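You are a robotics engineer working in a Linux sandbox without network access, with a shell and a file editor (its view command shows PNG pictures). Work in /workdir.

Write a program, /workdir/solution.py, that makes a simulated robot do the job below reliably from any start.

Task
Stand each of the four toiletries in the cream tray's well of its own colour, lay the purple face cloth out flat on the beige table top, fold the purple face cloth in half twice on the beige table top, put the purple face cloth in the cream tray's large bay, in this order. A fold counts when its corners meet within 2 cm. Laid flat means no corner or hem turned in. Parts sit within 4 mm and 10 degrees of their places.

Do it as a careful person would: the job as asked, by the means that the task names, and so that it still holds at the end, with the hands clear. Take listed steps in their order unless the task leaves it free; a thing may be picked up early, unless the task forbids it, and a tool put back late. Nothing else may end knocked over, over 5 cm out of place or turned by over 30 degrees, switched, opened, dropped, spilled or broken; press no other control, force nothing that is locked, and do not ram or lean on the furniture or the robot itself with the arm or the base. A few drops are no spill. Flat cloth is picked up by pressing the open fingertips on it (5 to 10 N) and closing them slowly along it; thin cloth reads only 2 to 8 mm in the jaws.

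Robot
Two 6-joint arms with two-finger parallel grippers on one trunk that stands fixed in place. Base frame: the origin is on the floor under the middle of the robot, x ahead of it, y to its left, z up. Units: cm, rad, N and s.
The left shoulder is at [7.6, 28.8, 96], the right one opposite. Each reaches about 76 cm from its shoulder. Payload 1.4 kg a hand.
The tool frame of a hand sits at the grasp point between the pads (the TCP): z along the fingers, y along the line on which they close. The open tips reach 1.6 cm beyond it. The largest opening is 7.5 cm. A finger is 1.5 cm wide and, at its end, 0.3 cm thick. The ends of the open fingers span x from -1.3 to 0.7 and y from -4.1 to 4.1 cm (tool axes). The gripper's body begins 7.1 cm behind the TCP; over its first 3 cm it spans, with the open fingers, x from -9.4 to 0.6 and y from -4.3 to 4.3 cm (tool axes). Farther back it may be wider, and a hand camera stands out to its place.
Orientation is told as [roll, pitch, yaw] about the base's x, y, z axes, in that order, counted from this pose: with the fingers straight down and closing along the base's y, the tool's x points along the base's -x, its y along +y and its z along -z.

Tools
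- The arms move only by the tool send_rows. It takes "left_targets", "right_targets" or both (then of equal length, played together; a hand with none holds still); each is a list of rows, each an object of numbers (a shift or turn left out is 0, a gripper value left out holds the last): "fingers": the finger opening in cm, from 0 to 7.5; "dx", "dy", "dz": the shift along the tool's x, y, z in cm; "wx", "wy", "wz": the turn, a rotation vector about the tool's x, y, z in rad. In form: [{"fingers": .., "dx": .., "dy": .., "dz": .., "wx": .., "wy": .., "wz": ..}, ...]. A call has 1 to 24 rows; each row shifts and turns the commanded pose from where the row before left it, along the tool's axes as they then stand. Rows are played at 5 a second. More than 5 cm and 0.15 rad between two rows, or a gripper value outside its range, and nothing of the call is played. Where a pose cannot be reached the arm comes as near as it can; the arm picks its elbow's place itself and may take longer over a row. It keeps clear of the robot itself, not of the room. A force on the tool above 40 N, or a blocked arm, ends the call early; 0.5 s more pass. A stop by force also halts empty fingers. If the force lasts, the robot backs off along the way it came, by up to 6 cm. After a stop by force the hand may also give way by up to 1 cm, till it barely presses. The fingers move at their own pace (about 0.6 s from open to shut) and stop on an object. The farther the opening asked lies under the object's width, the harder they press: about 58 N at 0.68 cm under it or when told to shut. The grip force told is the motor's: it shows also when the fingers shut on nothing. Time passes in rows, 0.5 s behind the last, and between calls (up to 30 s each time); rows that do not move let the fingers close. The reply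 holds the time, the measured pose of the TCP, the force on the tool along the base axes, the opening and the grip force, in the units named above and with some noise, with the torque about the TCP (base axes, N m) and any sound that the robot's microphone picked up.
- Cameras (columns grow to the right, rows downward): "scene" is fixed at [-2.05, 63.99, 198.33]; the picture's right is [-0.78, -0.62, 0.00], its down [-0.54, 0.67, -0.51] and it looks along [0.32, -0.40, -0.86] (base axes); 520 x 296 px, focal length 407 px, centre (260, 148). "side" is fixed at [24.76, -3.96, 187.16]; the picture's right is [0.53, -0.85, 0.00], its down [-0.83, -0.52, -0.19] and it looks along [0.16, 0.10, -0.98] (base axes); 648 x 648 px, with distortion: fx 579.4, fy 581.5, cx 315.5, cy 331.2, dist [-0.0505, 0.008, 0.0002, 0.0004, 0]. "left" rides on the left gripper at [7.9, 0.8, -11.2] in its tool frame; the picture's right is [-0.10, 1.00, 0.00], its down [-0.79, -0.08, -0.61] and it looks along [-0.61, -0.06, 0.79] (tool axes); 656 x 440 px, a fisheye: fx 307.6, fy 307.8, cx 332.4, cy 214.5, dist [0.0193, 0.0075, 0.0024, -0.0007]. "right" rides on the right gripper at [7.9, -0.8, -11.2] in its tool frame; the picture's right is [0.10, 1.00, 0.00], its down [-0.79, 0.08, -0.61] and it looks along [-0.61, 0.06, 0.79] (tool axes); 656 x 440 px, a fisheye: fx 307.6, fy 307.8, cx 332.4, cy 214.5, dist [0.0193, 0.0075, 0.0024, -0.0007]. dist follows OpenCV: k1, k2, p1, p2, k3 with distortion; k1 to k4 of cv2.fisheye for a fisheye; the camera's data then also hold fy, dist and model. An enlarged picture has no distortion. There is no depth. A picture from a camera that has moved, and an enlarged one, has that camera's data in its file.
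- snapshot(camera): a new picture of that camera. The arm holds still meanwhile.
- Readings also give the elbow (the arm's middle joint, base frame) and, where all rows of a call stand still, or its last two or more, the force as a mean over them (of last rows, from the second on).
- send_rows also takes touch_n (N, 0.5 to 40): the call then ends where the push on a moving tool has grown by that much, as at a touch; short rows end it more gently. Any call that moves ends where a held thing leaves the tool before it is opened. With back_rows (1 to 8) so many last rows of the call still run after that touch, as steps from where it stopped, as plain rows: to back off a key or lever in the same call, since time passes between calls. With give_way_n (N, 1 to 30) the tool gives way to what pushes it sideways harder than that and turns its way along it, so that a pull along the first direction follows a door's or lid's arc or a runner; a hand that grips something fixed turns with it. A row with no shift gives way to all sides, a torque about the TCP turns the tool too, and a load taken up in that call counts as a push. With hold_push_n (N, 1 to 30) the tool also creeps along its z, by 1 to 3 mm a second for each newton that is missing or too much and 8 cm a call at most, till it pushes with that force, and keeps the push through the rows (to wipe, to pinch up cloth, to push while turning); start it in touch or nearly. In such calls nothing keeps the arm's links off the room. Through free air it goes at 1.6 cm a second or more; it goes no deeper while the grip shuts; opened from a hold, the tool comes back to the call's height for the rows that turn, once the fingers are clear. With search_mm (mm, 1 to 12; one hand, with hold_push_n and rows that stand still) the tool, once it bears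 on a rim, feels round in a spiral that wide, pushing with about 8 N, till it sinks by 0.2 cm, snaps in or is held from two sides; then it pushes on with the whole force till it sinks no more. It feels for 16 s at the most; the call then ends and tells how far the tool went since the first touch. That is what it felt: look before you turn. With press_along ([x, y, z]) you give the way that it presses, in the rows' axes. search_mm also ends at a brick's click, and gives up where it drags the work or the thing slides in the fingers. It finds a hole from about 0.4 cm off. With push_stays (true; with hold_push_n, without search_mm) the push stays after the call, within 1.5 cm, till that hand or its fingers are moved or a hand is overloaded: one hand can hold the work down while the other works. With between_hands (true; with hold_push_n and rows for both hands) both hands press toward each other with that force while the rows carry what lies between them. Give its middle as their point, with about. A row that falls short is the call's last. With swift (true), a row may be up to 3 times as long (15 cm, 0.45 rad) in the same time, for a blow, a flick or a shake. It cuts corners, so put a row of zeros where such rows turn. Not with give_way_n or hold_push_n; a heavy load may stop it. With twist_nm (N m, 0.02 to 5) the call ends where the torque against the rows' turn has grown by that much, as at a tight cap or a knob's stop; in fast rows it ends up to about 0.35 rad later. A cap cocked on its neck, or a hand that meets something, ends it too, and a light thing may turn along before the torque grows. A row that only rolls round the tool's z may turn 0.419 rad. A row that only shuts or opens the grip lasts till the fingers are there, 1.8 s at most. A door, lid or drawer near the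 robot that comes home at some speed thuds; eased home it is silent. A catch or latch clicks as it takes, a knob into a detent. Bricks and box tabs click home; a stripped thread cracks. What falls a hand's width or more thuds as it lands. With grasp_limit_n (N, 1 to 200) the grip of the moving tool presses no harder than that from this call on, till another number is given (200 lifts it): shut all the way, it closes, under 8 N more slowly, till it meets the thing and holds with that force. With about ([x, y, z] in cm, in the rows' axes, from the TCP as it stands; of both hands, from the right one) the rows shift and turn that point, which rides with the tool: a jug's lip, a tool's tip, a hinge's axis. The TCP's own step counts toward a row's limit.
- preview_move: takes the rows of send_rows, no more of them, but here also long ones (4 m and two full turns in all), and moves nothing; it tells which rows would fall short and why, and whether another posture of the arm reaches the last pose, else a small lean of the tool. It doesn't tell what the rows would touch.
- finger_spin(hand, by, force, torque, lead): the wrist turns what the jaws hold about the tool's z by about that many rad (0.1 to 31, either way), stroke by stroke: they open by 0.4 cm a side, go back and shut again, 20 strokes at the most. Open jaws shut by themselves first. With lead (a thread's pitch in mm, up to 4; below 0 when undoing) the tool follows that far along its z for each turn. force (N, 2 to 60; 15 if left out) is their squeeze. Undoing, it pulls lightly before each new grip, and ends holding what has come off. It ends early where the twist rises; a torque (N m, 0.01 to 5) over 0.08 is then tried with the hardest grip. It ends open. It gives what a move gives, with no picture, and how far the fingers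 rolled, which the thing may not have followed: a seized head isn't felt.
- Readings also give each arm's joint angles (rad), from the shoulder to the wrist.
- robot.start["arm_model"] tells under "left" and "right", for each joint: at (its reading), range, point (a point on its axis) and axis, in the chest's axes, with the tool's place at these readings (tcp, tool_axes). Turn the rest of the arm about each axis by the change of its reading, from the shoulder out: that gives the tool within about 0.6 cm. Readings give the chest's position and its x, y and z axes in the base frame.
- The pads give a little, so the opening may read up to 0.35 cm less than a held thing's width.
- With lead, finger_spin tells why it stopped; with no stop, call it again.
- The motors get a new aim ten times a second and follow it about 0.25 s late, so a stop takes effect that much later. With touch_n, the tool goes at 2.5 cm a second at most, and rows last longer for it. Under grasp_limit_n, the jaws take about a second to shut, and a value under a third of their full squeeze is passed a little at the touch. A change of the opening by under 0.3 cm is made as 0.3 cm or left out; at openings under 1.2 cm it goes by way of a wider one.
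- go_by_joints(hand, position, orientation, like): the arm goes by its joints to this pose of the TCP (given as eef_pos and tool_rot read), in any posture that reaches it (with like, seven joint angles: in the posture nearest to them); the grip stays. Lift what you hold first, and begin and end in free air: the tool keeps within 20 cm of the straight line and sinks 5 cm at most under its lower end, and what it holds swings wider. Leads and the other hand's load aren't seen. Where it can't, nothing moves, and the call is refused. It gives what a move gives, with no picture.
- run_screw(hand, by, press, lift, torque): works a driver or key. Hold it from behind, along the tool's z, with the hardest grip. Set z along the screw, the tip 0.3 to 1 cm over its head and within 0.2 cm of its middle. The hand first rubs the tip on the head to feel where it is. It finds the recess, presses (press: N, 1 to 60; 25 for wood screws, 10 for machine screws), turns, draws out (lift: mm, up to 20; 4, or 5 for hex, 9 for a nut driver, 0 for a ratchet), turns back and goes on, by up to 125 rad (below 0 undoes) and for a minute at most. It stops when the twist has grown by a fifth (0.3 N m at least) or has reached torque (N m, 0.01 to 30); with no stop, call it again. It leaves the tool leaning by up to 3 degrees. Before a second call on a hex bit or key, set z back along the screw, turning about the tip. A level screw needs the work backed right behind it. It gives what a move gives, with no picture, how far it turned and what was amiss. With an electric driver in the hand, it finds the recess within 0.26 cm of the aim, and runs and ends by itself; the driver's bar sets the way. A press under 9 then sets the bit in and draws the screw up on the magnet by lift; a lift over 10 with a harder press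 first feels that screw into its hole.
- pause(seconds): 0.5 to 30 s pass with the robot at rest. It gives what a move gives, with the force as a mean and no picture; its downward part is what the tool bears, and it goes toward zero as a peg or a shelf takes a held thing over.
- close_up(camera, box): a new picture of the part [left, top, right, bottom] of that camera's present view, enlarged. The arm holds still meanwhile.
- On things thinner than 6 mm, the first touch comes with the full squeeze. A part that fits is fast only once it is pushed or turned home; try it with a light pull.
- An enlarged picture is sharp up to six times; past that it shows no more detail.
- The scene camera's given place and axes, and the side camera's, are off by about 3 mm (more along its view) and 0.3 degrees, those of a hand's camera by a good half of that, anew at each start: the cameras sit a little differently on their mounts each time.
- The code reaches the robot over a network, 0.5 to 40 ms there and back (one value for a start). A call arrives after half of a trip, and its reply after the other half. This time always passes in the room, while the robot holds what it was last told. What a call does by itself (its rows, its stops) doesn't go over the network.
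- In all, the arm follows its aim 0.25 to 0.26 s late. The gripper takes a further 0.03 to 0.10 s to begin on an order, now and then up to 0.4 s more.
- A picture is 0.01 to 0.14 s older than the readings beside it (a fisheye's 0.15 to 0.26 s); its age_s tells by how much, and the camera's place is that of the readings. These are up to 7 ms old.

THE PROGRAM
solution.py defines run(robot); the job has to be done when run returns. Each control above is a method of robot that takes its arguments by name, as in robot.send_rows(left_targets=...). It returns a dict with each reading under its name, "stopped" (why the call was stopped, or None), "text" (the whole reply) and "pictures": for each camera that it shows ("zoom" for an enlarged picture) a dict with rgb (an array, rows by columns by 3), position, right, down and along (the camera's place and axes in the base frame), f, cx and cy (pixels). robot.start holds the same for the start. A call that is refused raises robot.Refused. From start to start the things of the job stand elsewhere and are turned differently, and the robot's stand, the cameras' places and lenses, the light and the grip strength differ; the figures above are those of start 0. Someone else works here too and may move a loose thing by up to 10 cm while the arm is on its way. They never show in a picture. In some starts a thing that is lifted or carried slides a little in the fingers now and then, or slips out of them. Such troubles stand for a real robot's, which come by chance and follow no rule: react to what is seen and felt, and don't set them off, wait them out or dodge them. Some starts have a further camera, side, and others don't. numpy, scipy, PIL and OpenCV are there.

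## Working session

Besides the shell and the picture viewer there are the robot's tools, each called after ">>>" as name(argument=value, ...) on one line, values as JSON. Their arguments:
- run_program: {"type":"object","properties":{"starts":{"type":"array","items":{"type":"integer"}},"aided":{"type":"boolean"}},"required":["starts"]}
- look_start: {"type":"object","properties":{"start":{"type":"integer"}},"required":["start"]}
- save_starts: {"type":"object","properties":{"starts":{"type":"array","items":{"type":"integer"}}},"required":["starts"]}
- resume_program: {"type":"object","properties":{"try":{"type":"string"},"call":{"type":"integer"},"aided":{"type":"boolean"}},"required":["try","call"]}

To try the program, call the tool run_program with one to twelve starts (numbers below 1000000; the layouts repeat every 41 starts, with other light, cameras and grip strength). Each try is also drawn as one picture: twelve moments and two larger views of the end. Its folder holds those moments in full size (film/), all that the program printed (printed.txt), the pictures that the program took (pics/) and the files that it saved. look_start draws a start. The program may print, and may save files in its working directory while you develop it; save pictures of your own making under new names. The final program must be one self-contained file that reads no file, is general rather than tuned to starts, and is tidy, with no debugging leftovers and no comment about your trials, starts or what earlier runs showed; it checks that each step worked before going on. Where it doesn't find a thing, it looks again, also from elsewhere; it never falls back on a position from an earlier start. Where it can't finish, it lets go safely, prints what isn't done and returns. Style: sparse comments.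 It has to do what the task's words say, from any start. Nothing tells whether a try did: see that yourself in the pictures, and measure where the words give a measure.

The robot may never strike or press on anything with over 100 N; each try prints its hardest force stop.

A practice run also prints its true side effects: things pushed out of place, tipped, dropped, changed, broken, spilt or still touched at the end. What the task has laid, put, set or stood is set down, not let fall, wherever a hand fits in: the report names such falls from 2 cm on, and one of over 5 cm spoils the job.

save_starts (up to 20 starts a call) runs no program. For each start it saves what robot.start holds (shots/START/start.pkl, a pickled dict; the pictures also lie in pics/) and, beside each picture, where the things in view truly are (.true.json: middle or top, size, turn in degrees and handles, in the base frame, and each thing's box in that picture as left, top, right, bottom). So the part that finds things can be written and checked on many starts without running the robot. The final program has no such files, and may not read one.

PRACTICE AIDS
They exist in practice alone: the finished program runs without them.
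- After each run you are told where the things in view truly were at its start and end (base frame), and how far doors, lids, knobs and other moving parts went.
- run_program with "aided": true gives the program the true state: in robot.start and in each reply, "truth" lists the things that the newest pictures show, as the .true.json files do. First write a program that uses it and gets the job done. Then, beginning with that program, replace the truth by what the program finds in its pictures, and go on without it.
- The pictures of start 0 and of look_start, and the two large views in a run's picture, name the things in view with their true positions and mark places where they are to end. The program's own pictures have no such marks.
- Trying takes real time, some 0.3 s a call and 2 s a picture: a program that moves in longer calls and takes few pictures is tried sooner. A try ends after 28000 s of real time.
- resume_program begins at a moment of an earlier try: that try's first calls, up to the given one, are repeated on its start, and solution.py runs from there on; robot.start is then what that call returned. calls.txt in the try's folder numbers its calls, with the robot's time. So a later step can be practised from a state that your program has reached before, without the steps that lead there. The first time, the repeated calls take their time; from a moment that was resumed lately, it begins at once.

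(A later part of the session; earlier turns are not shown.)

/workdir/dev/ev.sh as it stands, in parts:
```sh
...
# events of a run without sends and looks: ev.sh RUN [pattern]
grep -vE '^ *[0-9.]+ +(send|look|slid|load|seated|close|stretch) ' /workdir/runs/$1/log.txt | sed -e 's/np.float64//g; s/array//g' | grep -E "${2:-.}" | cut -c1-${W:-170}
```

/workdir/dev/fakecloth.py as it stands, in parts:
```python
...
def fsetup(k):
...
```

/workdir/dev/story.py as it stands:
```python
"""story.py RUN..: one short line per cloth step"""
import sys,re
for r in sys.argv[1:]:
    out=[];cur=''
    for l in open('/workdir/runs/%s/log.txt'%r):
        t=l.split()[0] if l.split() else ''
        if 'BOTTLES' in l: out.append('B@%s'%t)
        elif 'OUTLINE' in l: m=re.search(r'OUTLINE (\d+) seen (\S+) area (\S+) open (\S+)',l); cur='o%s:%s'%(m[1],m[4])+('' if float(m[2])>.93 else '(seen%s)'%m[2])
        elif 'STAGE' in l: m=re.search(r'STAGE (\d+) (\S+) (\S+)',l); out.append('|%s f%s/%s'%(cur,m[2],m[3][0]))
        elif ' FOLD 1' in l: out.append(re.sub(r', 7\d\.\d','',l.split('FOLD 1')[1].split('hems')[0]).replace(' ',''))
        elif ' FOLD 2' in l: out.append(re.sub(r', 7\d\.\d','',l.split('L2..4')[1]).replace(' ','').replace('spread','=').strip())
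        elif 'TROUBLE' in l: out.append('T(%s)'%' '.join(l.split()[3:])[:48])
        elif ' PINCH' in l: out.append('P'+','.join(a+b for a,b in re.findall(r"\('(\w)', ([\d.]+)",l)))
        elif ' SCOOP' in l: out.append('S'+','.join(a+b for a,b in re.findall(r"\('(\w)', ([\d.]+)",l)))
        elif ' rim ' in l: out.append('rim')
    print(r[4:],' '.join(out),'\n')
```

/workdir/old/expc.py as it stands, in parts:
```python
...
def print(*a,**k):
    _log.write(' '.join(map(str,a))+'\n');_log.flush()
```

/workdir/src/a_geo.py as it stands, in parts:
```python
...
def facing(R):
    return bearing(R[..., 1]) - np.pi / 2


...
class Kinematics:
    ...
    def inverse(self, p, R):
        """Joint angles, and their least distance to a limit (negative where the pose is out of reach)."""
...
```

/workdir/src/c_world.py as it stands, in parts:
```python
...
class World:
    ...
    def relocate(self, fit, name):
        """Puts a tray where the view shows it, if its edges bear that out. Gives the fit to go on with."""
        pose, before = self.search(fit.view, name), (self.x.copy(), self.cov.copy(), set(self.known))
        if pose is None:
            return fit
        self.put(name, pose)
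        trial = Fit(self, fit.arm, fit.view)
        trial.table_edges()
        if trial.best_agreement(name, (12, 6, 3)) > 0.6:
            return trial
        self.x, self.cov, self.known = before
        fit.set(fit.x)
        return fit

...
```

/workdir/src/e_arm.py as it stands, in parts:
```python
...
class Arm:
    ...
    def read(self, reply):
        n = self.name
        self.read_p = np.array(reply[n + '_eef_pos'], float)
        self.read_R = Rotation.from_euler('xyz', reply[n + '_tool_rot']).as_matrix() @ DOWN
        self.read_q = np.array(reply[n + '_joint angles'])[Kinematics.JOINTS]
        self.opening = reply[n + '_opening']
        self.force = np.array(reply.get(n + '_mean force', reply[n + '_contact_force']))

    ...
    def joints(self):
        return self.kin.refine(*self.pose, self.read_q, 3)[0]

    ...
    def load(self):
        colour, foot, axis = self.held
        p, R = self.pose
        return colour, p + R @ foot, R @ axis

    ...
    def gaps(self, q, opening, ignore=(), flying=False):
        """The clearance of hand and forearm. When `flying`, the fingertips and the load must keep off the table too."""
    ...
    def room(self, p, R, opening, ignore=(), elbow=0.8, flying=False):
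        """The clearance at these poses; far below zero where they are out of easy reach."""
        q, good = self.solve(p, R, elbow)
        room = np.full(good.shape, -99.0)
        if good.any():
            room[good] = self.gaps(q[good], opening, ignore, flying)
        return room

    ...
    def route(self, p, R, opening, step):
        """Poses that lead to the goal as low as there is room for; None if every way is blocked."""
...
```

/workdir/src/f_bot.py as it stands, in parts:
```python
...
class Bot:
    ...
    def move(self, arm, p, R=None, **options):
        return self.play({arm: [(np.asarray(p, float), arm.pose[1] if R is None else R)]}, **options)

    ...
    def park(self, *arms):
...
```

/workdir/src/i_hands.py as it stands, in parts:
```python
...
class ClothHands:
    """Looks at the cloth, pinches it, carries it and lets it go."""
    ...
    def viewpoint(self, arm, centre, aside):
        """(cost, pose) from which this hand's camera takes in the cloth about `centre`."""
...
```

```bash
cd /workdir; export OMP_NUM_THREADS=1; sed -i "s/if trial.best_agreement(name, (12, 6, 3)) > 0.6:/if trial.best_agreement(name, (12, 6, 3)) > (0.6 if name == 'kit' else 0.25):/" src/c_world.py; grep "send.*'r'" runs/068_start173/log.txt | tail -4 | cut -c1-220;  grep "send" runs/068_start173/log.txt | tail -3 | cut -c1-220; grep -E "carry" runs/068_start173/log.txt | cut -c1-120; python3 - <<'EOF'
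import pickle,glob
d=pickle.load(open(sorted(glob.glob('/workdir/runs/068_start173/v*.pkl'))[-1],'rb'));print(d['T']['purple face cloth'],d['x'][12:18])
EOF
```

```text
 10.5   send 8 [('l', 10, [35.47, 63.47, 97.8], 7.52, [2.0, 1.0, 1.0]), ('r', 10, [26.54, -1.7, 97.85], 7.52, [-2.0, -3.0, -2.0])] 
 15.1   send 11 [('l', 16, [43.43, 51.77, 97.73], 7.52, [-0.0, 0.0, -0.0]), ('r', 16, [33.13, -9.36, 97.78], 7.52, [1.0, 2.0, -0.0])] 
 22.8   send 14 [('r', 24, [15.38, -41.86, 99.02], 7.52, [0.0, 2.0, -1.0])] 
 23.7   send 15 [('r', 2, [16.37, -46.23, 98.77], 7.52, [-2.0, 4.0, -3.0])] 
194.0   send 132 [('l', 8, [36.59, 48.2, 98.28], 7.48, [2.0, 1.0, 1.0])] 
198.6   send 134 [('l', 3, [36.14, 47.83, 98.05], 7.48, [3.0, 3.0, 2.0])] 
200.8   send 136 [('l', 6, [16.1, 46.04, 99.19], 7.48, [2.0, 2.0, 2.0])] 
 15.1 carry 13 pink left [41.13 52.32 74.4 ] [0. 0. 1.] 10.0
 62.5 carry 46 green left [33.36 51.69 74.4 ] [0. 0. 1.] 10.0
 97.9 carry 71 orange left [48.59 53.12 74.4 ] [0. 0. 1.] 15.0
158.7 carry 110 blue left [56.17 53.9  74.4 ] [0. 0. 1.] 30.0
{'name': 'purple face cloth', 'centre': [61.4, -4.4, 75.9], 'corners': [[69.9, -9.6, 74.5], [73.0, -0.1, 74.3], [48.1, 2.4, 74.4], [51.4, -11.6, 75.1]], 'top_z': 79.1, 'own_corners': [[61.4, -3.1, 74.3], [73.0, -0.1, 74.3], [56.4, -14.5, 74.3], [48.1, 2.4, 74.4]], 'lies_open': 0.37} [ 0.00754815 -0.00666211 -0.00230773 -0.00690945  0.02146899  0.02044961]
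```

```bash
cd /workdir; export OMP_NUM_THREADS=1; cat > dev/t1.py <<'EOF'
exec(open('/workdir/dev/fakecloth.py').read().rsplit("if __name__",1)[0])
rb,bot,l=fsetup(9);W=bot.world
d=pickle.load(open(sorted(glob.glob('/workdir/runs/068_start173/v*.pkl'))[-1],'rb'));W.x[:]=d['x'];W.leaflet=d['leaflet']
bot.park(bot.right);h=ClothHands(bot);a=bot.right;bot.move(a,[16.37,-46.23,98.77])
for c in itertools.product((52,56,60,64),(-8,-4,0,4)):
  cost,(p,R)=h.viewpoint(a,np.array(c,float),17);print(c,round(cost,2),p,np.degrees(facing(R)).round(),a.room(p,R,7.5,elbow=.7).round(1),a.route(p,R,7.5,4.6) is not None,a.gaps(a.joints(),7.5).round(1))
EOF
python3 dev/t1.py
```

```text
(52, -8) 0.64 [ 39.58 -19.09 101.  ] 32.0 3.2 True 10.9
(52, -4) 0.41 [ 41.02 -18.72 101.  ] 12.0 3.9 True 10.9
(52, 0) 0.41 [ 41.02 -14.72 101.  ] 12.0 7.9 True 10.9
(52, 4) 0.41 [ 41.02 -10.72 101.  ] 12.0 9.6 True 10.9
(56, -8) 0.92 [ 39.59 -18.46 101.  ] 32.0 2.9 True 10.9
(56, -4) 0.41 [ 45.02 -18.72 101.  ] 12.0 3.9 True 10.9
(56, 0) 0.41 [ 45.02 -14.72 101.  ] 12.0 7.7 True 10.9
(56, 4) 0.41 [ 45.02 -10.72 101.  ] 12.0 9.0 True 10.9
(60, -8) 0.97 [ 49.02 -16.72 101.  ] 12.0 5.9 True 10.9
(60, -4) 0.41 [ 49.02 -18.72 101.  ] 12.0 3.9 True 10.9
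(60, 0) 0.41 [ 49.02 -14.72 101.  ] 12.0 5.6 True 10.9
(60, 4) 0.61 [ 45.18 -10.48 101.  ] 12.0 8.9 True 10.9
(64, -8) 1.24 [ 49.18 -16.48 101.  ] 12.0 5.8 True 10.9
(64, -4) 0.61 [ 49.18 -18.48 101.  ] 12.0 3.8 True 10.9
(64, 0) 0.61 [ 49.18 -14.48 101.  ] 12.0 7.0 True 10.9
(64, 4) 0.61 [ 49.18 -10.48 101.  ] 12.0 8.9 True 10.9
```

```bash
cd /workdir; export OMP_NUM_THREADS=1; cat > dev/t1.py <<'EOF'
exec(open('/workdir/dev/fakecloth.py').read().rsplit("if __name__",1)[0])
rb,bot,l=fsetup(9);W=bot.world
d=pickle.load(open(sorted(glob.glob('/workdir/runs/068_start173/v*.pkl'))[-1],'rb'));W.x[:]=d['x'];W.leaflet=d['leaflet']
bot.park(bot.right);h=ClothHands(bot);a=bot.right;bot.move(a,[16.37,-46.23,98.77])
n=0
for c in itertools.product(np.arange(54,68,1.3),np.arange(-10,2,1.1)):
  cost,(p,R)=h.viewpoint(a,np.array(c,float),17);n+=1
  if a.route(p,R,7.5,4.6) is None:
    print(np.round(c,1),round(cost,2),p,np.degrees(facing(R)).round(),a.room(p,R,7.5,elbow=.7).round(1),a.kin.inverse(p,R))
print(n)
EOF
python3 dev/t1.py | head -20
```

```text
[55.3 -5.6] 0.41 [ 44.32 -20.32 101.  ] 12.0 2.3 (array([0.25, 0.33, 1.32, 1.15, 1.59, 0.04]), array(0.39))
[56.6 -5.6] 0.41 [ 45.62 -20.32 101.  ] 12.0 2.3 (array([0.24, 0.39, 1.24, 1.17, 1.58, 0.03]), array(0.37))
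[57.9 -5.6] 0.41 [ 46.92 -20.32 101.  ] 12.0 2.3 (array([0.23, 0.44, 1.16, 1.19, 1.58, 0.03]), array(0.35))
[59.2 -5.6] 0.41 [ 48.22 -20.32 101.  ] 12.0 2.3 (array([0.23, 0.5 , 1.07, 1.22, 1.58, 0.02]), array(0.32))
[59.2 -4.5] 0.41 [ 48.22 -19.22 101.  ] 12.0 3.4 (array([0.25, 0.52, 1.05, 1.23, 1.59, 0.04]), array(0.31))
[60.5 -5.6] 0.41 [ 49.52 -20.32 101.  ] 12.0 2.3 (array([0.22, 0.57, 0.97, 1.26, 1.58, 0.01]), array(0.28))
[60.5 -4.5] 0.41 [ 49.52 -19.22 101.  ] 12.0 3.4 (array([0.24, 0.58, 0.94, 1.26, 1.58, 0.04]), array(0.27))
[61.8 -5.6] 0.41 [ 50.82 -20.32 101.  ] 12.0 2.3 (array([0.21, 0.65, 0.84, 1.3 , 1.57, 0.01]), array(0.23))
[61.8 -4.5] 0.41 [ 50.82 -19.22 101.  ] 12.0 3.4 (array([0.24, 0.66, 0.82, 1.32, 1.58, 0.03]), array(0.22))
[63.1 -5.6] 0.61 [ 48.28 -20.08 101.  ] 12.0 2.2 (array([0.23, 0.32, 1.38, 0.92, 1.59, 0.03]), array(0.61))
[64.4 -5.6] 0.61 [ 49.58 -20.08 101.  ] 12.0 2.2 (array([0.23, 0.37, 1.31, 0.94, 1.58, 0.02]), array(0.59))
[65.7 -5.6] 0.61 [ 50.88 -20.08 101.  ] 12.0 2.2 (array([0.22, 0.42, 1.23, 0.96, 1.58, 0.01]), array(0.57))
[65.7 -4.5] 0.61 [ 50.88 -18.98 101.  ] 12.0 3.3 (array([0.24, 0.44, 1.21, 0.97, 1.59, 0.04]), array(0.57))
[ 67. -10.] 1.24 [ 52.18 -18.48 101.  ] 12.0 3.8 (array([0.25, 0.5 , 1.12, 1.  , 1.59, 0.04]), array(0.53))
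[67.  -5.6] 0.61 [ 52.18 -20.08 101.  ] 12.0 2.2 (array([0.21, 0.48, 1.14, 0.99, 1.57, 0.01]), array(0.54))
[67.  -4.5] 0.61 [ 52.18 -18.98 101.  ] 12.0 3.3 (array([0.24, 0.49, 1.13, 1.  , 1.59, 0.03]), array(0.54))
121
```

```bash
cd /workdir; export OMP_NUM_THREADS=1; for r in 164 169 171 177 181 193 197 204; do echo "== $r"; grep -E " FOLD | MID|LOWER|shape|SCOOP" runs/068_start$r/log.txt | sed -e 's/np.float64//g; s/array//g' | grep -E -B1 "FOLD|MID|LOWER|SCOOP" | grep -v '^--' | sed -e 's/\[\[[0-9]\{2\}\.[0-9], -\?[0-9.]*, 7.*//; s/sides.*//' | cut -c1-150; done | head -120
```

```text
== 164
413.2 shape 245 [29.32 29.65 29.77 30.01] [0.36 0.11 0.14 0.3 ] 1.02
421.2  MID [('l', 'aim', -0.67, 'tip', -0.1, -1.6, 7.5), ('r', 'aim', -1.01, 'tip', -0.6, 2.4, 7.45)] 
428.1  MID [('l', 'aim', -0.67, 'tip', -0.53, -2.1, 0.39), ('r', 'aim', -1.01, 'tip', -0.92, 2.3, 0.39)] 
445.2 shape 259 [15.47 15.57 30.06 32.11] [0.4  2.05 0.76 0.64] 0.56
445.2 FOLD 1 [[-1.5, -2.2, 74.7, 74.3], [0.0, -2.2, 74.4, 74.3]] hems 29.7 29.7 idx [3 2 0 1]
== 169
309.9 shape 191 [29.1  29.76 29.9  30.16] [0.29 0.59 0.25 0.22] 1.03
316.3  MID [('l', 'aim', -0.57, 'tip', -0.7, -1.7, 7.48), ('r', 'aim', -0.71, 'tip', -0.43, 1.9, 7.49)] 
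335.5 shape 202 [27.41 29.34 29.78 30.41] [0.61 0.82 0.11 0.18] 0.99
335.5 FOLD 1 [[-29.2, -0.6, 74.3, 74.3], [-26.4, -0.9, 74.3, 74.3]] hems 29.3 28.9 idx [2 1 3 0]
402.9 shape 232 [29.14 29.71 30.12 30.17] [0.25 0.38 0.12 0.24] 1.03
409.8  MID [('l', 'aim', -0.61, 'tip', -0.65, -1.7, 7.46), ('r', 'aim', -0.56, 'tip', -0.26, 1.7, 7.49)] 
426.9 shape 243 [28.56 29.42 29.82 29.97] [0.45 0.6  0.07 0.33] 1.0
426.9 FOLD 1 [[-28.9, -0.3, 74.5, 74.3], [-27.8, -0.5, 74.3, 74.8]] hems 29.3 29.0 idx [2 1 3 0]
432.8  MID [('l', 'aim', -0.56, 'tip', -0.48, -1.6, 7.5), ('r', 'aim', -0.45, 'tip', -0.17, 1.8, 7.46)] 
438.9  MID [('l', 'aim', -0.56, 'tip', -0.27, -2.0, 0.37), ('r', 'aim', -0.45, 'tip', -0.36, 2.0, 0.58)] 
455.4 shape 259 [15.43 15.85 30.15 31.22] [0.54 1.83 0.37 0.77] 0.56
455.4 FOLD 1 [[-1.8, -1.3, 75.1, 75.0], [-1.5, -1.5, 74.3, 74.3]] hems 29.4 29.2 idx [2 1 3 0]
472.6  SCOOP [('l', 0.7, -0.0, 2, 0, [-1.0, 7.0, 16.0])] 
484.5 shape 278 [12.77 18.42 23.42 33.  ] [3.19 3.25 0.59 2.68] 0.25
484.5 FOLD 2 L1 [32.3, -18.1, 74.3] L2..4 [[-1.2, 1.6, 74.3], [-2.8, -27.6, 75.0], [-1.1, -29.1, 74.9]] spread 30.7
== 171
290.6 shape 193 [29.41 29.72 29.77 29.83] [0.22 0.36 0.36 0.35] 1.02
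296.7  MID [('l', 'aim', -0.8, 'tip', -0.78, -1.8, 7.51), ('r', 'aim', -0.76, 'tip', -0.89, 2.1, 7.45)] 
302.5  MID [('l', 'aim', -0.8, 'tip', -0.61, -2.2, 0.38), ('r', 'aim', -0.76, 'tip', -0.72, 2.2, 0.38)] 
317.6 shape 206 [14.62 15.14 29.87 31.65] [0.64 0.76 0.52 0.5 ] 0.54
317.6 FOLD 1 [[-0.0, -1.6, 74.9, 74.3], [-0.4, -1.8, 74.4, 74.3]] hems 29.8 29.6 idx [3 2 0 1]
342.5  SCOOP [('l', 0.62, 2.8, 1, 0, [-2.0, 3.0, 10.0])] 
353.5  LOWER 220 [('l', 16.55, 7.0, 0.38)] hem 0.96 view 58 
355.4  LOWER 222 [('l', 15.4, 4.5, 0.38)] hem 0.96 view 59 
357.1  LOWER 224 [('l', 14.92, 3.8, 0.38)] hem 0.27 view 60 
364.4 shape 230 [14.45 15.34 15.74 16.55] [0.57 0.57 0.39 0.55] 0.28
364.4 FOLD 2 L1 [34.0, -10.4, 74.3] L2..4 [[-0.4, 1.8, 74.3], [0.5, 2.3, 75.0], [-0.3, 1.5, 76.3]] spread 2.4
383.1  SCOOP [('l', 1.11, 3.0, -87, 0, [-1.0, 0.0, 7.0])] 
406.9 shape 249 [12.37 14.39 17.33 17.35] [0.48 0.77 0.85 0.6 ] 0.27
406.9 FOLD 2 L1 [41.0, 36.4, 75.3] L2..4 [[2.0, 2.2, 75.2], [2.7, 1.9, 76.7], [2.1, 3.5, 76.8]] spread 4.1
== 177
309.3 shape 199 [28.12 28.77 29.78 29.9 ] [0.1  0.17 0.38 0.4 ] 0.99
315.9  MID [('l', 'aim', -0.5, 'tip', -0.26, -2.4, 7.48), ('r', 'aim', -0.88, 'tip', -0.25, 2.2, 7.48)] 
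325.0  MID [('l', 'aim', -0.5, 'tip', -0.51, -2.4, 0.28), ('r', 'aim', -0.88, 'tip', -0.65, 1.9, 0.18)] 
332.8 shape 211 [26.37 29.68 29.77 29.85] [0.51 0.54 0.9  0.36] 0.96
332.8 FOLD 1 [[-24.8, 2.5, 74.8, 75.0], [-29.1, 3.0, 74.3, 74.3]] hems 29.7 29.8 idx [3 2 0 1]
414.3 shape 252 [29.33 29.53 29.85 30.11] [0.26 0.55 0.3  0.42] 1.02
421.2  MID [('l', 'aim', -0.78, 'tip', -0.6, -2.0, 7.48), ('r', 'aim', -0.66, 'tip', -0.49, 1.8, 7.46)] 
430.4  MID [('l', 'aim', -0.78, 'tip', -0.91, -2.3, 0.32), ('r', 'aim', -0.66, 'tip', -0.44, 2.3, 0.26)] 
445.2 shape 265 [14.84 15.99 29.99 30.96] [1.73 0.81 0.14 0.47] 0.54
445.2 FOLD 1 [[1.3, 1.2, 74.9, 74.8], [1.4, 0.7, 75.1, 74.8]] hems 29.9 29.4 idx [3 2 0 1]
468.2  SCOOP [('r', 0.7, 2.4, -1, 0, [0.0, -3.0, 11.0])] 
472.4  LOWER 278 [('r', 15.55, 6.6, 0.6)] hem 1.69 view 76 
474.2  LOWER 280 [('r', 15.05, 5.4, 0.6)] hem 1.69 view 77 
481.6 shape 286 [14.29 15.78 16.84 17.18] [0.74 1.41 0.59 0.96] 0.29
481.6 FOLD 2 L1 [31.8, 5.5, 74.7] L2..4 [[1.2, 1.2, 74.9], [1.6, 1.6, 75.5], [-0.4, -0.3, 75.4]] spread 2.8
497.0  SCOOP [('l', 0.84, 3.1, -90, 0, [-2.0, 2.0, 8.0])] 
528.0 shape 310 [13.65 13.85 15.42 15.66] [0.67 0.94 0.09 1.51] 0.25
528.0 FOLD 2 L1 [39.4, 39.7, 74.7] L2..4 [[0.3, 1.2, 75.9], [0.4, 1.6, 76.6], [-0.8, -0.6, 75.7]] spread 2.5
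== 181
238.4 shape 155 [29.22 29.35 29.97 30.11] [0.04 0.34 0.55 0.67] 1.02
244.5  MID [('l', 'aim', -0.98, 'tip', -0.74, -2.0, 7.5), ('r', 'aim', -0.58, 'tip', -0.56, 1.7, 7.5)] 
254.1  MID [('l', 'aim', -0.98, 'tip', -1.23, -1.9, 0.37), ('r', 'aim', -0.58, 'tip', -0.5, 2.1, 0.39)] 
269.0 shape 168 [15.28 15.92 30.09 30.28] [1.07 0.52 0.47 0.54] 0.55
269.0 FOLD 1 [[1.3, 0.9, 75.1, 74.3], [1.6, 0.6, 75.1, 74.3]] hems 29.4 29.2 idx [3 2 0 1]
296.2  SCOOP [('l', 0.64, 2.2, -4, 5, [0.0, -3.0, 7.0])] 
300.4  LOWER 183 [('l', 15.43, 6.0, 0.57)] hem 0.63 view 50 
302.6  LOWER 185 [('l', 15.08, 5.0, 0.57)] hem 0.68 view 51 
313.6 shape 192 [14.02 15.95 16.94 17.21] [1.33 0.34 0.94 0.79] 0.29
313.6 FOLD 2 L1 [32.4, 25.9, 74.3] L2..4 [[1.4, 0.7, 75.0], [2.4, 1.1, 75.9], [-0.8, -1.4, 75.3]] spread 4.1
341.8  SCOOP [('l', 1.1, 4.3, 87, 0, [-1.0, 1.0, 9.0])] 
366.5 shape 214 [13.63 14.3  15.87 17.25] [1.92 0.68 0.71 0.06] 0.27
366.5 FOLD 2 L1 [40.0, 67.9, 74.9] L2..4 [[-1.6, 1.4, 76.8], [-1.0, 1.8, 77.7], [-3.3, -0.8, 75.5]] spread 3.5
== 193
743.5 shape 386 [29.21 29.91 30.05 30.06] [0.41 0.63 0.43 0.48] 1.03
751.4  MID [('l', 'aim', -1.0, 'tip', -0.51, -2.1, 7.47), ('r', 'aim', -0.31, 'tip', -0.52, 1.4, 7.5)] 
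762.3  MID [('l', 'aim', -1.0, 'tip', -1.12, -2.1, 0.57), ('r', 'aim', -0.31, 'tip', -0.01, 1.6, 0.39)] 
781.6 shape 402 [14.86 15.12 30.4  31.86] [0.61 0.82 1.27 0.61] 0.54
781.6 FOLD 1 [[0.1, 1.8, 74.3, 74.3], [-0.7, 1.8, 74.8, 74.8]] hems 29.6 29.6 idx [2 1 3 0]
825.0  SCOOP [('r', 0.69, 2.6, 0, 0, [-1.0, -3.0, 8.0])] 
829.4  LOWER 418 [('r', 16.68, 7.2, 0.3)] hem 0.86 view 98 
831.8  LOWER 420 [('r', 15.05, 4.3, 0.27)] hem -0.27 view 99 [[34.3, 16.1, 80.0], [34.1, 19.2, 77.4], [33.5, 19.3, 74.3], [33.3, 17.5, 74.3]]
840.4 shape 426 [14.12 15.48 16.09 16.64] [0.65 0.69 0.54 0.23] 0.28
840.4 FOLD 2 L1 [33.3, 17.5, 74.3] L2..4 [[0.1, 1.8, 74.3], [0.9, 2.3, 75.2], [1.1, 1.9, 76.0]] spread 2.5
868.5  SCOOP [('l', 1.11, 3.9, 88, 0, [-1.0, 0.0, 6.0])] 
892.4 shape 448 [13.49 14.39 15.89 16.01] [0.18 0.53 0.8  1.36] 0.26
892.4 FOLD 2 L1 [29.7, 61.9, 74.9] L2..4 [[-1.3, 1.3, 75.4], [-1.5, 1.6, 76.5], [-1.2, 1.2, 77.3]] spread 2.2
== 197
263.0 shape 175 [29.79 29.81 29.82 29.92] [0.19 0.05 0.34 0.47] 1.04
269.3  MID [('l', 'aim', -0.8, 'tip', -0.31, -1.8, 7.5), ('r', 'aim', -0.91, 'tip', -0.83, 2.1, 7.5)] 
278.9  MID [('l', 'aim', -0.8, 'tip', -0.7, -2.0, 0.53), ('r', 'aim', -0.91, 'tip', -1.01, 2.0, 0.39)] 
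293.6 shape 188 [14.56 15.1  30.28 31.69] [0.62 0.66 0.8  0.66] 0.54
293.6 FOLD 1 [[0.4, -1.9, 75.7, 74.9], [-0.4, -1.8, 75.2, 74.4]] hems 29.5 29.6 idx [3 2 0 1]
313.7  SCOOP [('l', 0.42, 3.3, 2, 0, [-2.0, 3.0, 11.0])] 
318.1  LOWER 202 [('l', 16.32, 6.3, 0.42)] hem 0.81 view 50 [[33.9, -4.0, 81.3], [34.0, -7.8, 74.4], [33.7, -9.5, 75.2], [34.5, -7.3, 77.5]]
320.5  LOWER 204 [('l', 14.94, 4.2, 0.42)] hem 0.46 view 51 [[33.8, -6.2, 81.1], [34.0, -7.8, 74.4], [33.7, -9.5, 75.2], [34.7, -9.6, 77.3]]
327.4 shape 210 [14.55 15.37 16.04 16.2 ] [0.64 0.5  0.56 0.46] 0.28
327.4 FOLD 2 L1 [34.0, -7.8, 74.3] L2..4 [[-0.3, 1.8, 74.7], [0.4, 2.2, 74.9], [-0.7, 1.7, 75.7]] spread 2.2
== 204
348.7 shape 211 [29.3  29.43 29.79 30.03] [0.31 0.34 0.4  0.26] 1.02
355.0  MID [('l', 'aim', -0.73, 'tip', -0.45, -2.2, 7.49), ('r', 'aim', -0.99, 'tip', -0.64, 1.7, 7.51)] 
378.7 shape 222 [28.99 29.09 29.25 29.8 ] [0.39 0.72 0.62 0.1 ] 0.99
378.7 FOLD 1 [[-28.4, -0.7, 74.3, 74.3], [-28.0, -0.9, 74.4, 74.8]] hems 29.1 28.9 idx [2 1 3 0]
384.2  MID [('l', 'aim', -1.26, 'tip', -0.97, -2.1, 7.51), ('r', 'aim', -0.87, 'tip', -0.67, 1.7, 7.51)] 
394.1  MID [('l', 'aim', -1.26, 'tip', -0.93, -2.3, 0.47), ('r', 'aim', -0.87, 'tip', -0.85, 2.1, 0.52)] 
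408.8 shape 235 [15.15 15.2  29.9  32.69] [0.45 1.05 2.15 0.48] 0.54
408.8 FOLD 1 [[-0.8, -2.8, 74.7, 74.3], [2.0, -2.6, 74.3, 74.6]] hems 29.5 29.5 idx [2 1 3 0]
```

```bash
cd /workdir; export OMP_NUM_THREADS=1; cat dev/zs.py; ls runs/068*/z*.pkl | wc -l; ls runs/0[3-6]*/z*.pkl | cut -d/ -f2 | uniq -c | tr '\n' ' '
```

```text
"""zs.py COLS files..: peeks with the true corners marked"""
import sys,pickle,cv2,numpy as np
ims=[]
for f in sys.argv[2:]:
    d=pickle.load(open(f,'rb')); p=d['pic']; im=cv2.imdecode(p['rgb'],1)
    im=np.clip(im*(150/np.percentile(im.max(2),50))**0.7,0,255).astype(np.uint8)
    if d['C'] is not None:
        for i,c in enumerate(d['C']):
            q=c-p['position']; z=q@p['along']; u,v=p['cx']+p['f']*(q@p['right'])/z,p['cy']+p['f']*(q@p['down'])/z
            if z>0 and abs(u)<2000 and abs(v)<2000: cv2.circle(im,(int(u),int(v)),3,(0,255,255),1); cv2.putText(im,'%.1f'%(c[2]-74),(int(u)+5,int(v)),0,.4,(0,255,255),1)
    im=cv2.resize(im,(440,440),interpolation=cv2.INTER_AREA); cv2.putText(im,f[5:-4],(3,12),0,.4,(0,0,255),1); ims.append(im)
n=int(sys.argv[1]); ims+=[ims[0]*0]*(-len(ims)%n)
cv2.imwrite('/workdir/view/m.png',np.vstack([np.hstack(ims[i:i+n]) for i in range(0,len(ims),n)]))
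20
      8 042_start51       3 042_start53       4 042_start57       7 042_start69       4 043_start10       2 043_start11       4 043_start13       7 043_start35       4 043_start36       2 043_start47       4 044_start54       7 044_start76       2 044_start77       4 044_start88       7 044_start92       7 044_start93       5 045_start76       1 047_start76       8 056_start123       6 056_start128       2 056_start133      10 056_start142       3 061_start76       1 064_start76       1 065_start76       4 067_start76       2 068_start169       4 068_start171       4 068_start177       4 068_start181       4 068_start193       2 068_start197 
```

```bash
cd /workdir; python3 dev/zs.py 4 runs/068_start171/z*.pkl runs/068_start177/z*.pkl runs/068_start181/z*.pkl runs/068_start193/z*.pkl
```

```text
(no output)
```

View /workdir/view/m.png

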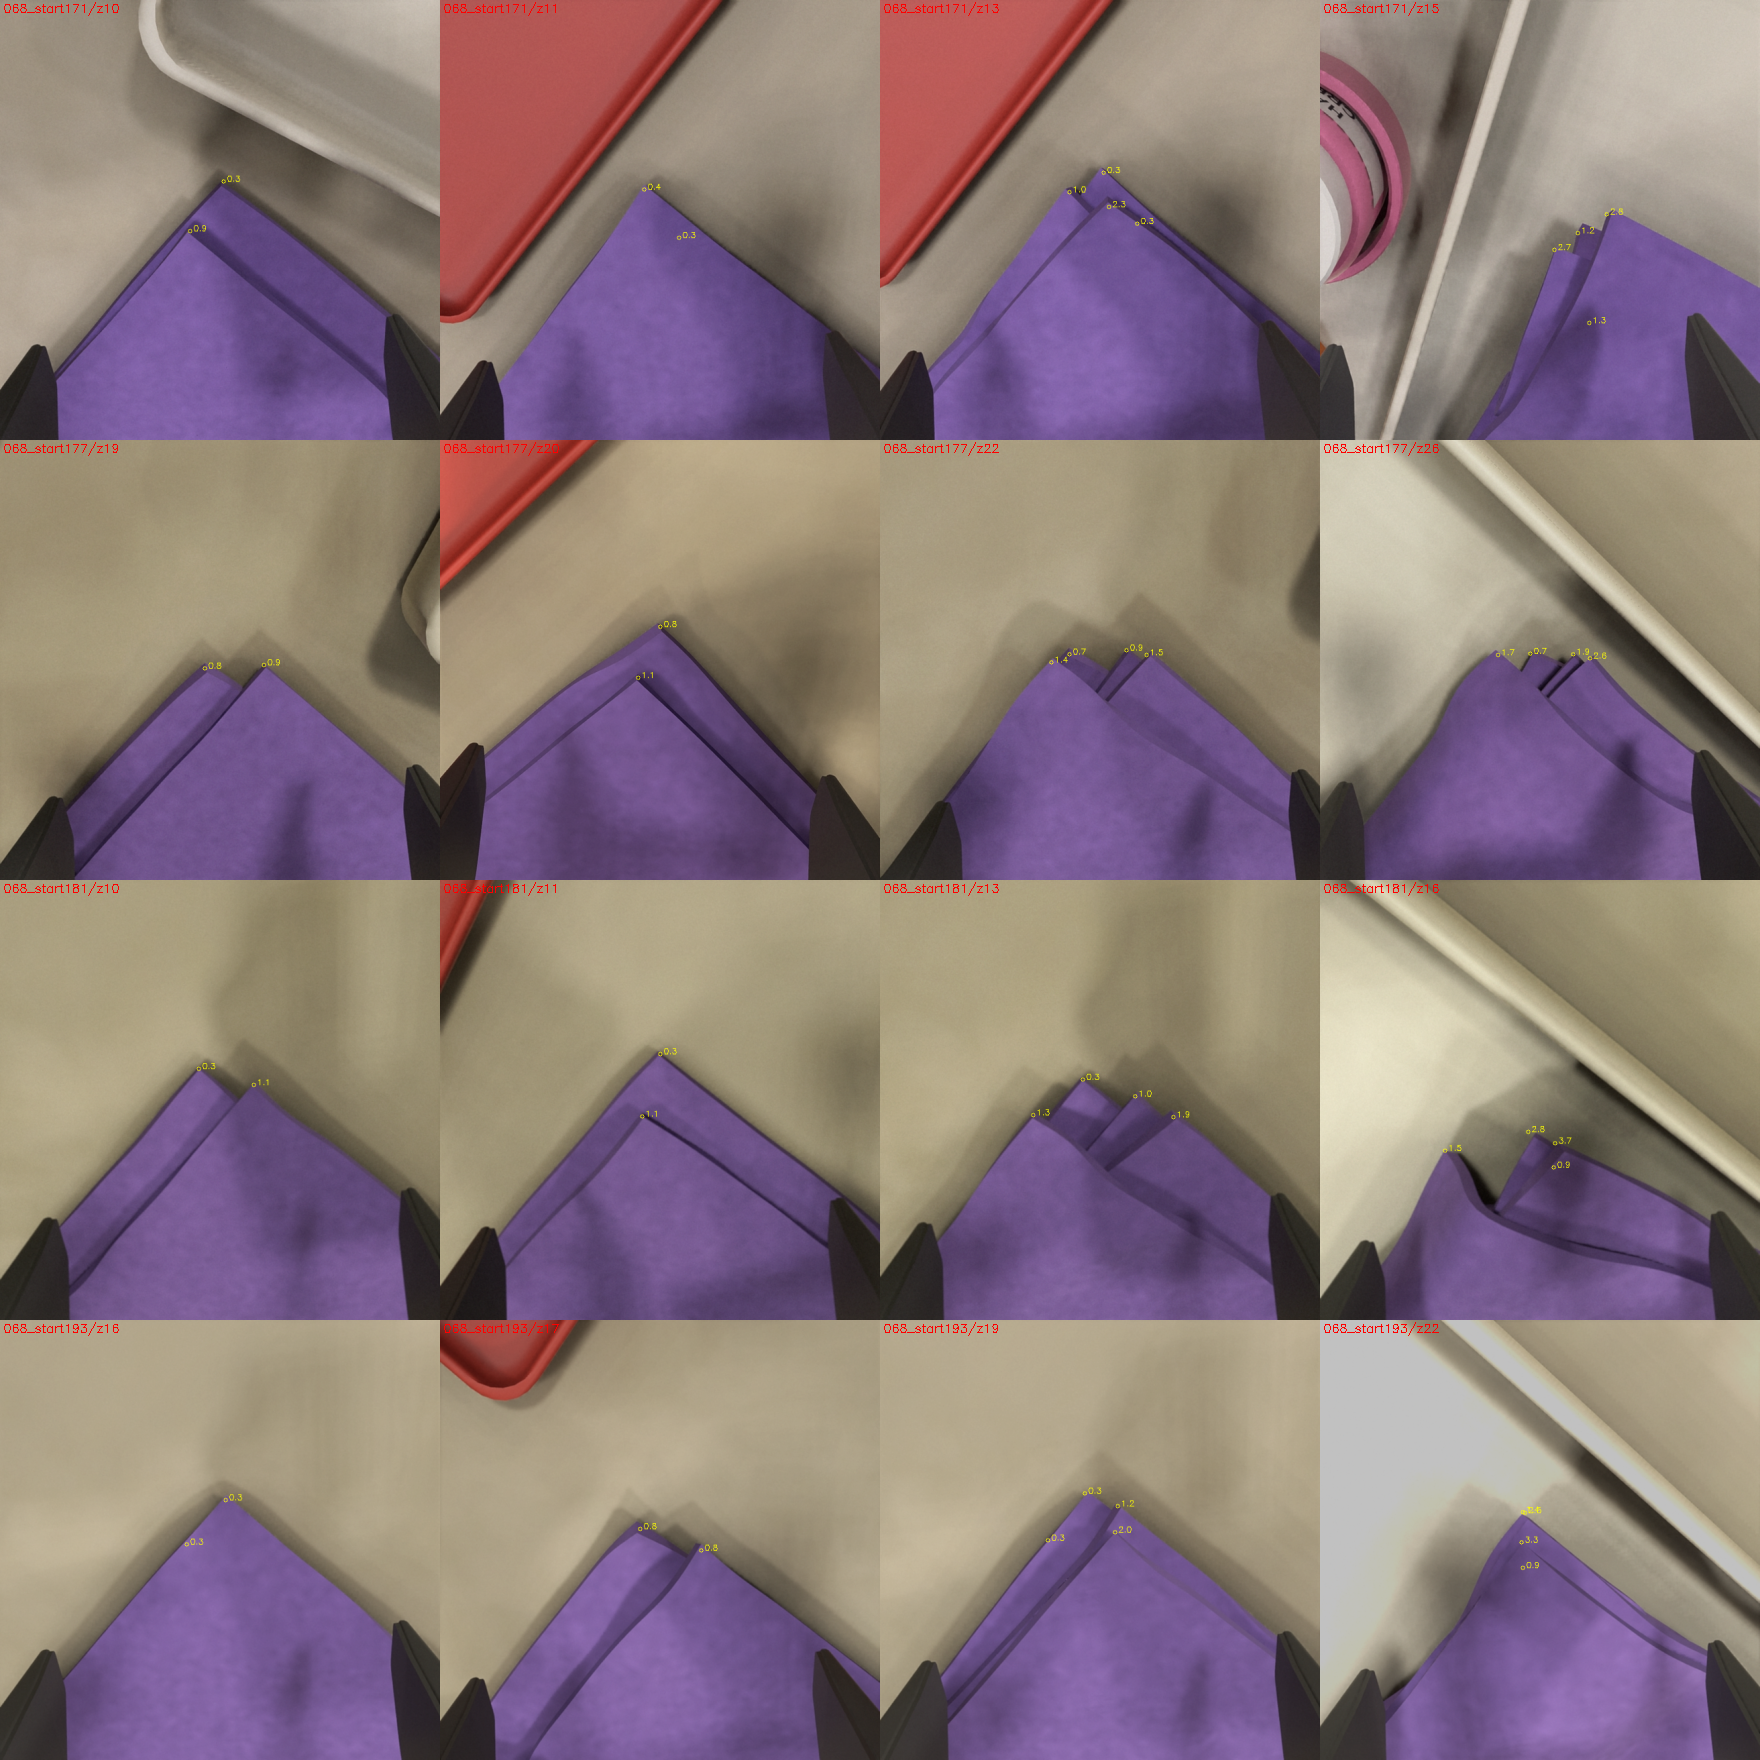

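```bash
cd /workdir; python3 dev/story.py 068_start{164,169,171,177,181,193,197,204} | grep . | cut -c1-900
```

```text
start164 B@192.7 |o1:0.36 f0/N rim |o3:0.36 f0/N rim |o5:0.36 f0/N Pr0.0 Pr0.67 |o8:0.52 f0/N Pr0.36 |o10:0.69 f0/N Pl0.45,r0.67 T(the cloth has left the fingers) |o13:0.27 f0/N Pl0.39,r0.34 |o16:0.6 f0/N Pl0.34,r0.06 Pr0.48 |o20:1.0 f0/0 Pl0.39,r0.39 |o21:0.52 f1/N [[-1.5,-2.2],[0.0,-2.2]] Pr0.73 |o23:0.26(seen0.93) f0/N T(the cloth has shifted) |o26:0.26 f0/N Pl0.5,r0.7 |o29:0.29 f0/N Pl0.42,r0.0 T(the cloth has shifted) rim 
start169 B@178.0 |o1:0.34 f0/N rim |o2:0.34 f0/N Pr0.52 |o4:0.52 f0/1 Pl0.43,r0.42 |o7:0.75 f0/N Pl0.37 |o9:0.76 f0/N Pl0.4,r0.48 |o12:1.0 f0/0 Pl0.0,r0.38 T(the fingers catch no cloth) |o13:0.97 f1/N [[-29.2,-0.6],[-26.4,-0.9]] Pl0.65,r0.61 |o16:0.88 f0/N Pl0.37,r0.22 |o19:1.0 f0/0 Pl0.0,r0.38 T(the fingers catch no cloth) |o20:0.98 f1/0 [[-28.9,-0.3],[-27.8,-0.5]] Pl0.37,r0.58 |o21:0.51 f1/1 [[-1.8,-1.3],[-1.5,-1.5]] Sl0.7 |o24:0.52 f2/N [[-1.2,1.6],[-2.8,-27.6],[-1.1,-29.1]]=30.7 Pr0.79 rim 
start171 T(the orange one has moved) B@209.8 |o1:0.37 f0/N rim |o2:0.37 f0/N Pl0.27,r0.51 |o5:0.92 f0/N Pl0.24,r0.38 |o8:1.0 f0/0 Pl0.38,r0.38 |o9:0.51 f1/1 [[-0.0,-1.6],[-0.4,-1.8]] Sl0.62 |o12:0.27 f2/2 [[-0.4,1.8],[0.5,2.3],[-0.3,1.5]]=2.4 Sl1.11 |o14:0.25 f2/N [[2.0,2.2],[2.7,1.9],[2.1,3.5]]=4.1 rim 
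start177 B@239.9 |o1:0.4 f0/N Pr0.24 |o3:0.67 f0/N rim |o4:0.67 f0/N Pl0.36,r0.72 |o7:0.96 f0/0 Pl0.28,r0.18 T(the cloth has left the fingers) |o8:0.95 f1/N [[-24.8,2.5],[-29.1,3.0]] Pl0.56,r0.6 T(the cloth has left the fingers) |o11:0.96 f0/N Pl0.36,r0.6 T(the cloth has left the fingers) |o14:0.54 f0/N Pl0.38,r0.36 |o17:1.0 f0/0 Pl0.32,r0.26 |o18:0.53 f1/1 [[1.3,1.2],[1.4,0.7]] Sr0.7 |o21:0.28 f2/2 [[1.2,1.2],[1.6,1.6],[-0.4,-0.3]]=2.8 Sl0.84 |o25:0.25 f2/2 [[0.3,1.2],[0.4,1.6],[-0.8,-0.6]]=2.5 
start181 B@160.8 |o1:0.36 f0/N rim |o2:0.36 f0/N Pl0.46,r0.3 |o5:0.76 f0/N Pl0.32,r0.32 |o8:1.0 f0/0 Pl0.37,r0.39 |o9:0.53 f1/1 [[1.3,0.9],[1.6,0.6]] Sl0.64 |o12:0.28 f2/2 [[1.4,0.7],[2.4,1.1],[-0.8,-1.4]]=4.1 Sl1.1 |o15:0.26 f2/2 [[-1.6,1.4],[-1.0,1.8],[-3.3,-0.8]]=3.5 rim 
start193 T(met something at the pink one) T(met something at the green one) T(the green one does not go into its well) T(the green one has moved) T(the blue one is not where it was) B@551.4 |o1:0.35 f0/N rim |o2:0.35 f0/N Pl0.57,r0.51 |o5:0.71 f0/N Pl0.0 Pl0.36 |o8:0.49 f0/N Pl0.87,r0.33 |o11:0.71 f0/N Pl0.63,r0.45 |o14:1.0 f0/0 Pl0.57,r0.39 |o15:0.51 f1/1 [[0.1,1.8],[-0.7,1.8]] Sr0.69 |o18:0.27 f2/2 [[0.1,1.8],[0.9,2.3],[1.1,1.9]]=2.5 Sl1.11 |o21:0.26 f2/2 [[-1.3,1.3],[-1.5,1.6],[-1.2,1.2]]=2.2 rim 
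start197 B@229.3 |o1:0.33 f0/N Pl0.31,r0.17 |o4:0.99 f0/0 Pl0.53,r0.39 |o5:0.52 f1/1 [[0.4,-1.9],[-0.4,-1.8]] Sl0.42 |o8:0.27 f2/2 [[-0.3,1.8],[0.4,2.2],[-0.7,1.7]]=2.2 
start204 B@263.8 |o1:0.38 f0/N rim |o2:0.38 f0/N Pr0.56 |o4:0.55 f0/N Pl0.41,r0.32 |o7:1.0 f0/0 Pl0.34,r0.0 T(the fingers catch no cloth) |o8:0.96 f1/0 [[-28.4,-0.7],[-28.0,-0.9]] Pl0.47,r0.52 |o9:0.52 f1/N [[-0.8,-2.8],[2.0,-2.6]] Pl0.68,r0.68 |o12:0.51 f0/N Pl0.38,r0.45 |o15:0.54 f0/N Pl0.52,r0.58 T(the cloth has left the fingers) |o18:0.53 f0/N Pl0.32,r0.41 T(the cloth has left the fingers) |o21:0.49 f0/N Pl0.0 Pl0.59 |o24:0.28 f0/N Pl0.43,r0.38 |o27:0.93 f0/N Pl0.23,r0.32 rim 
```

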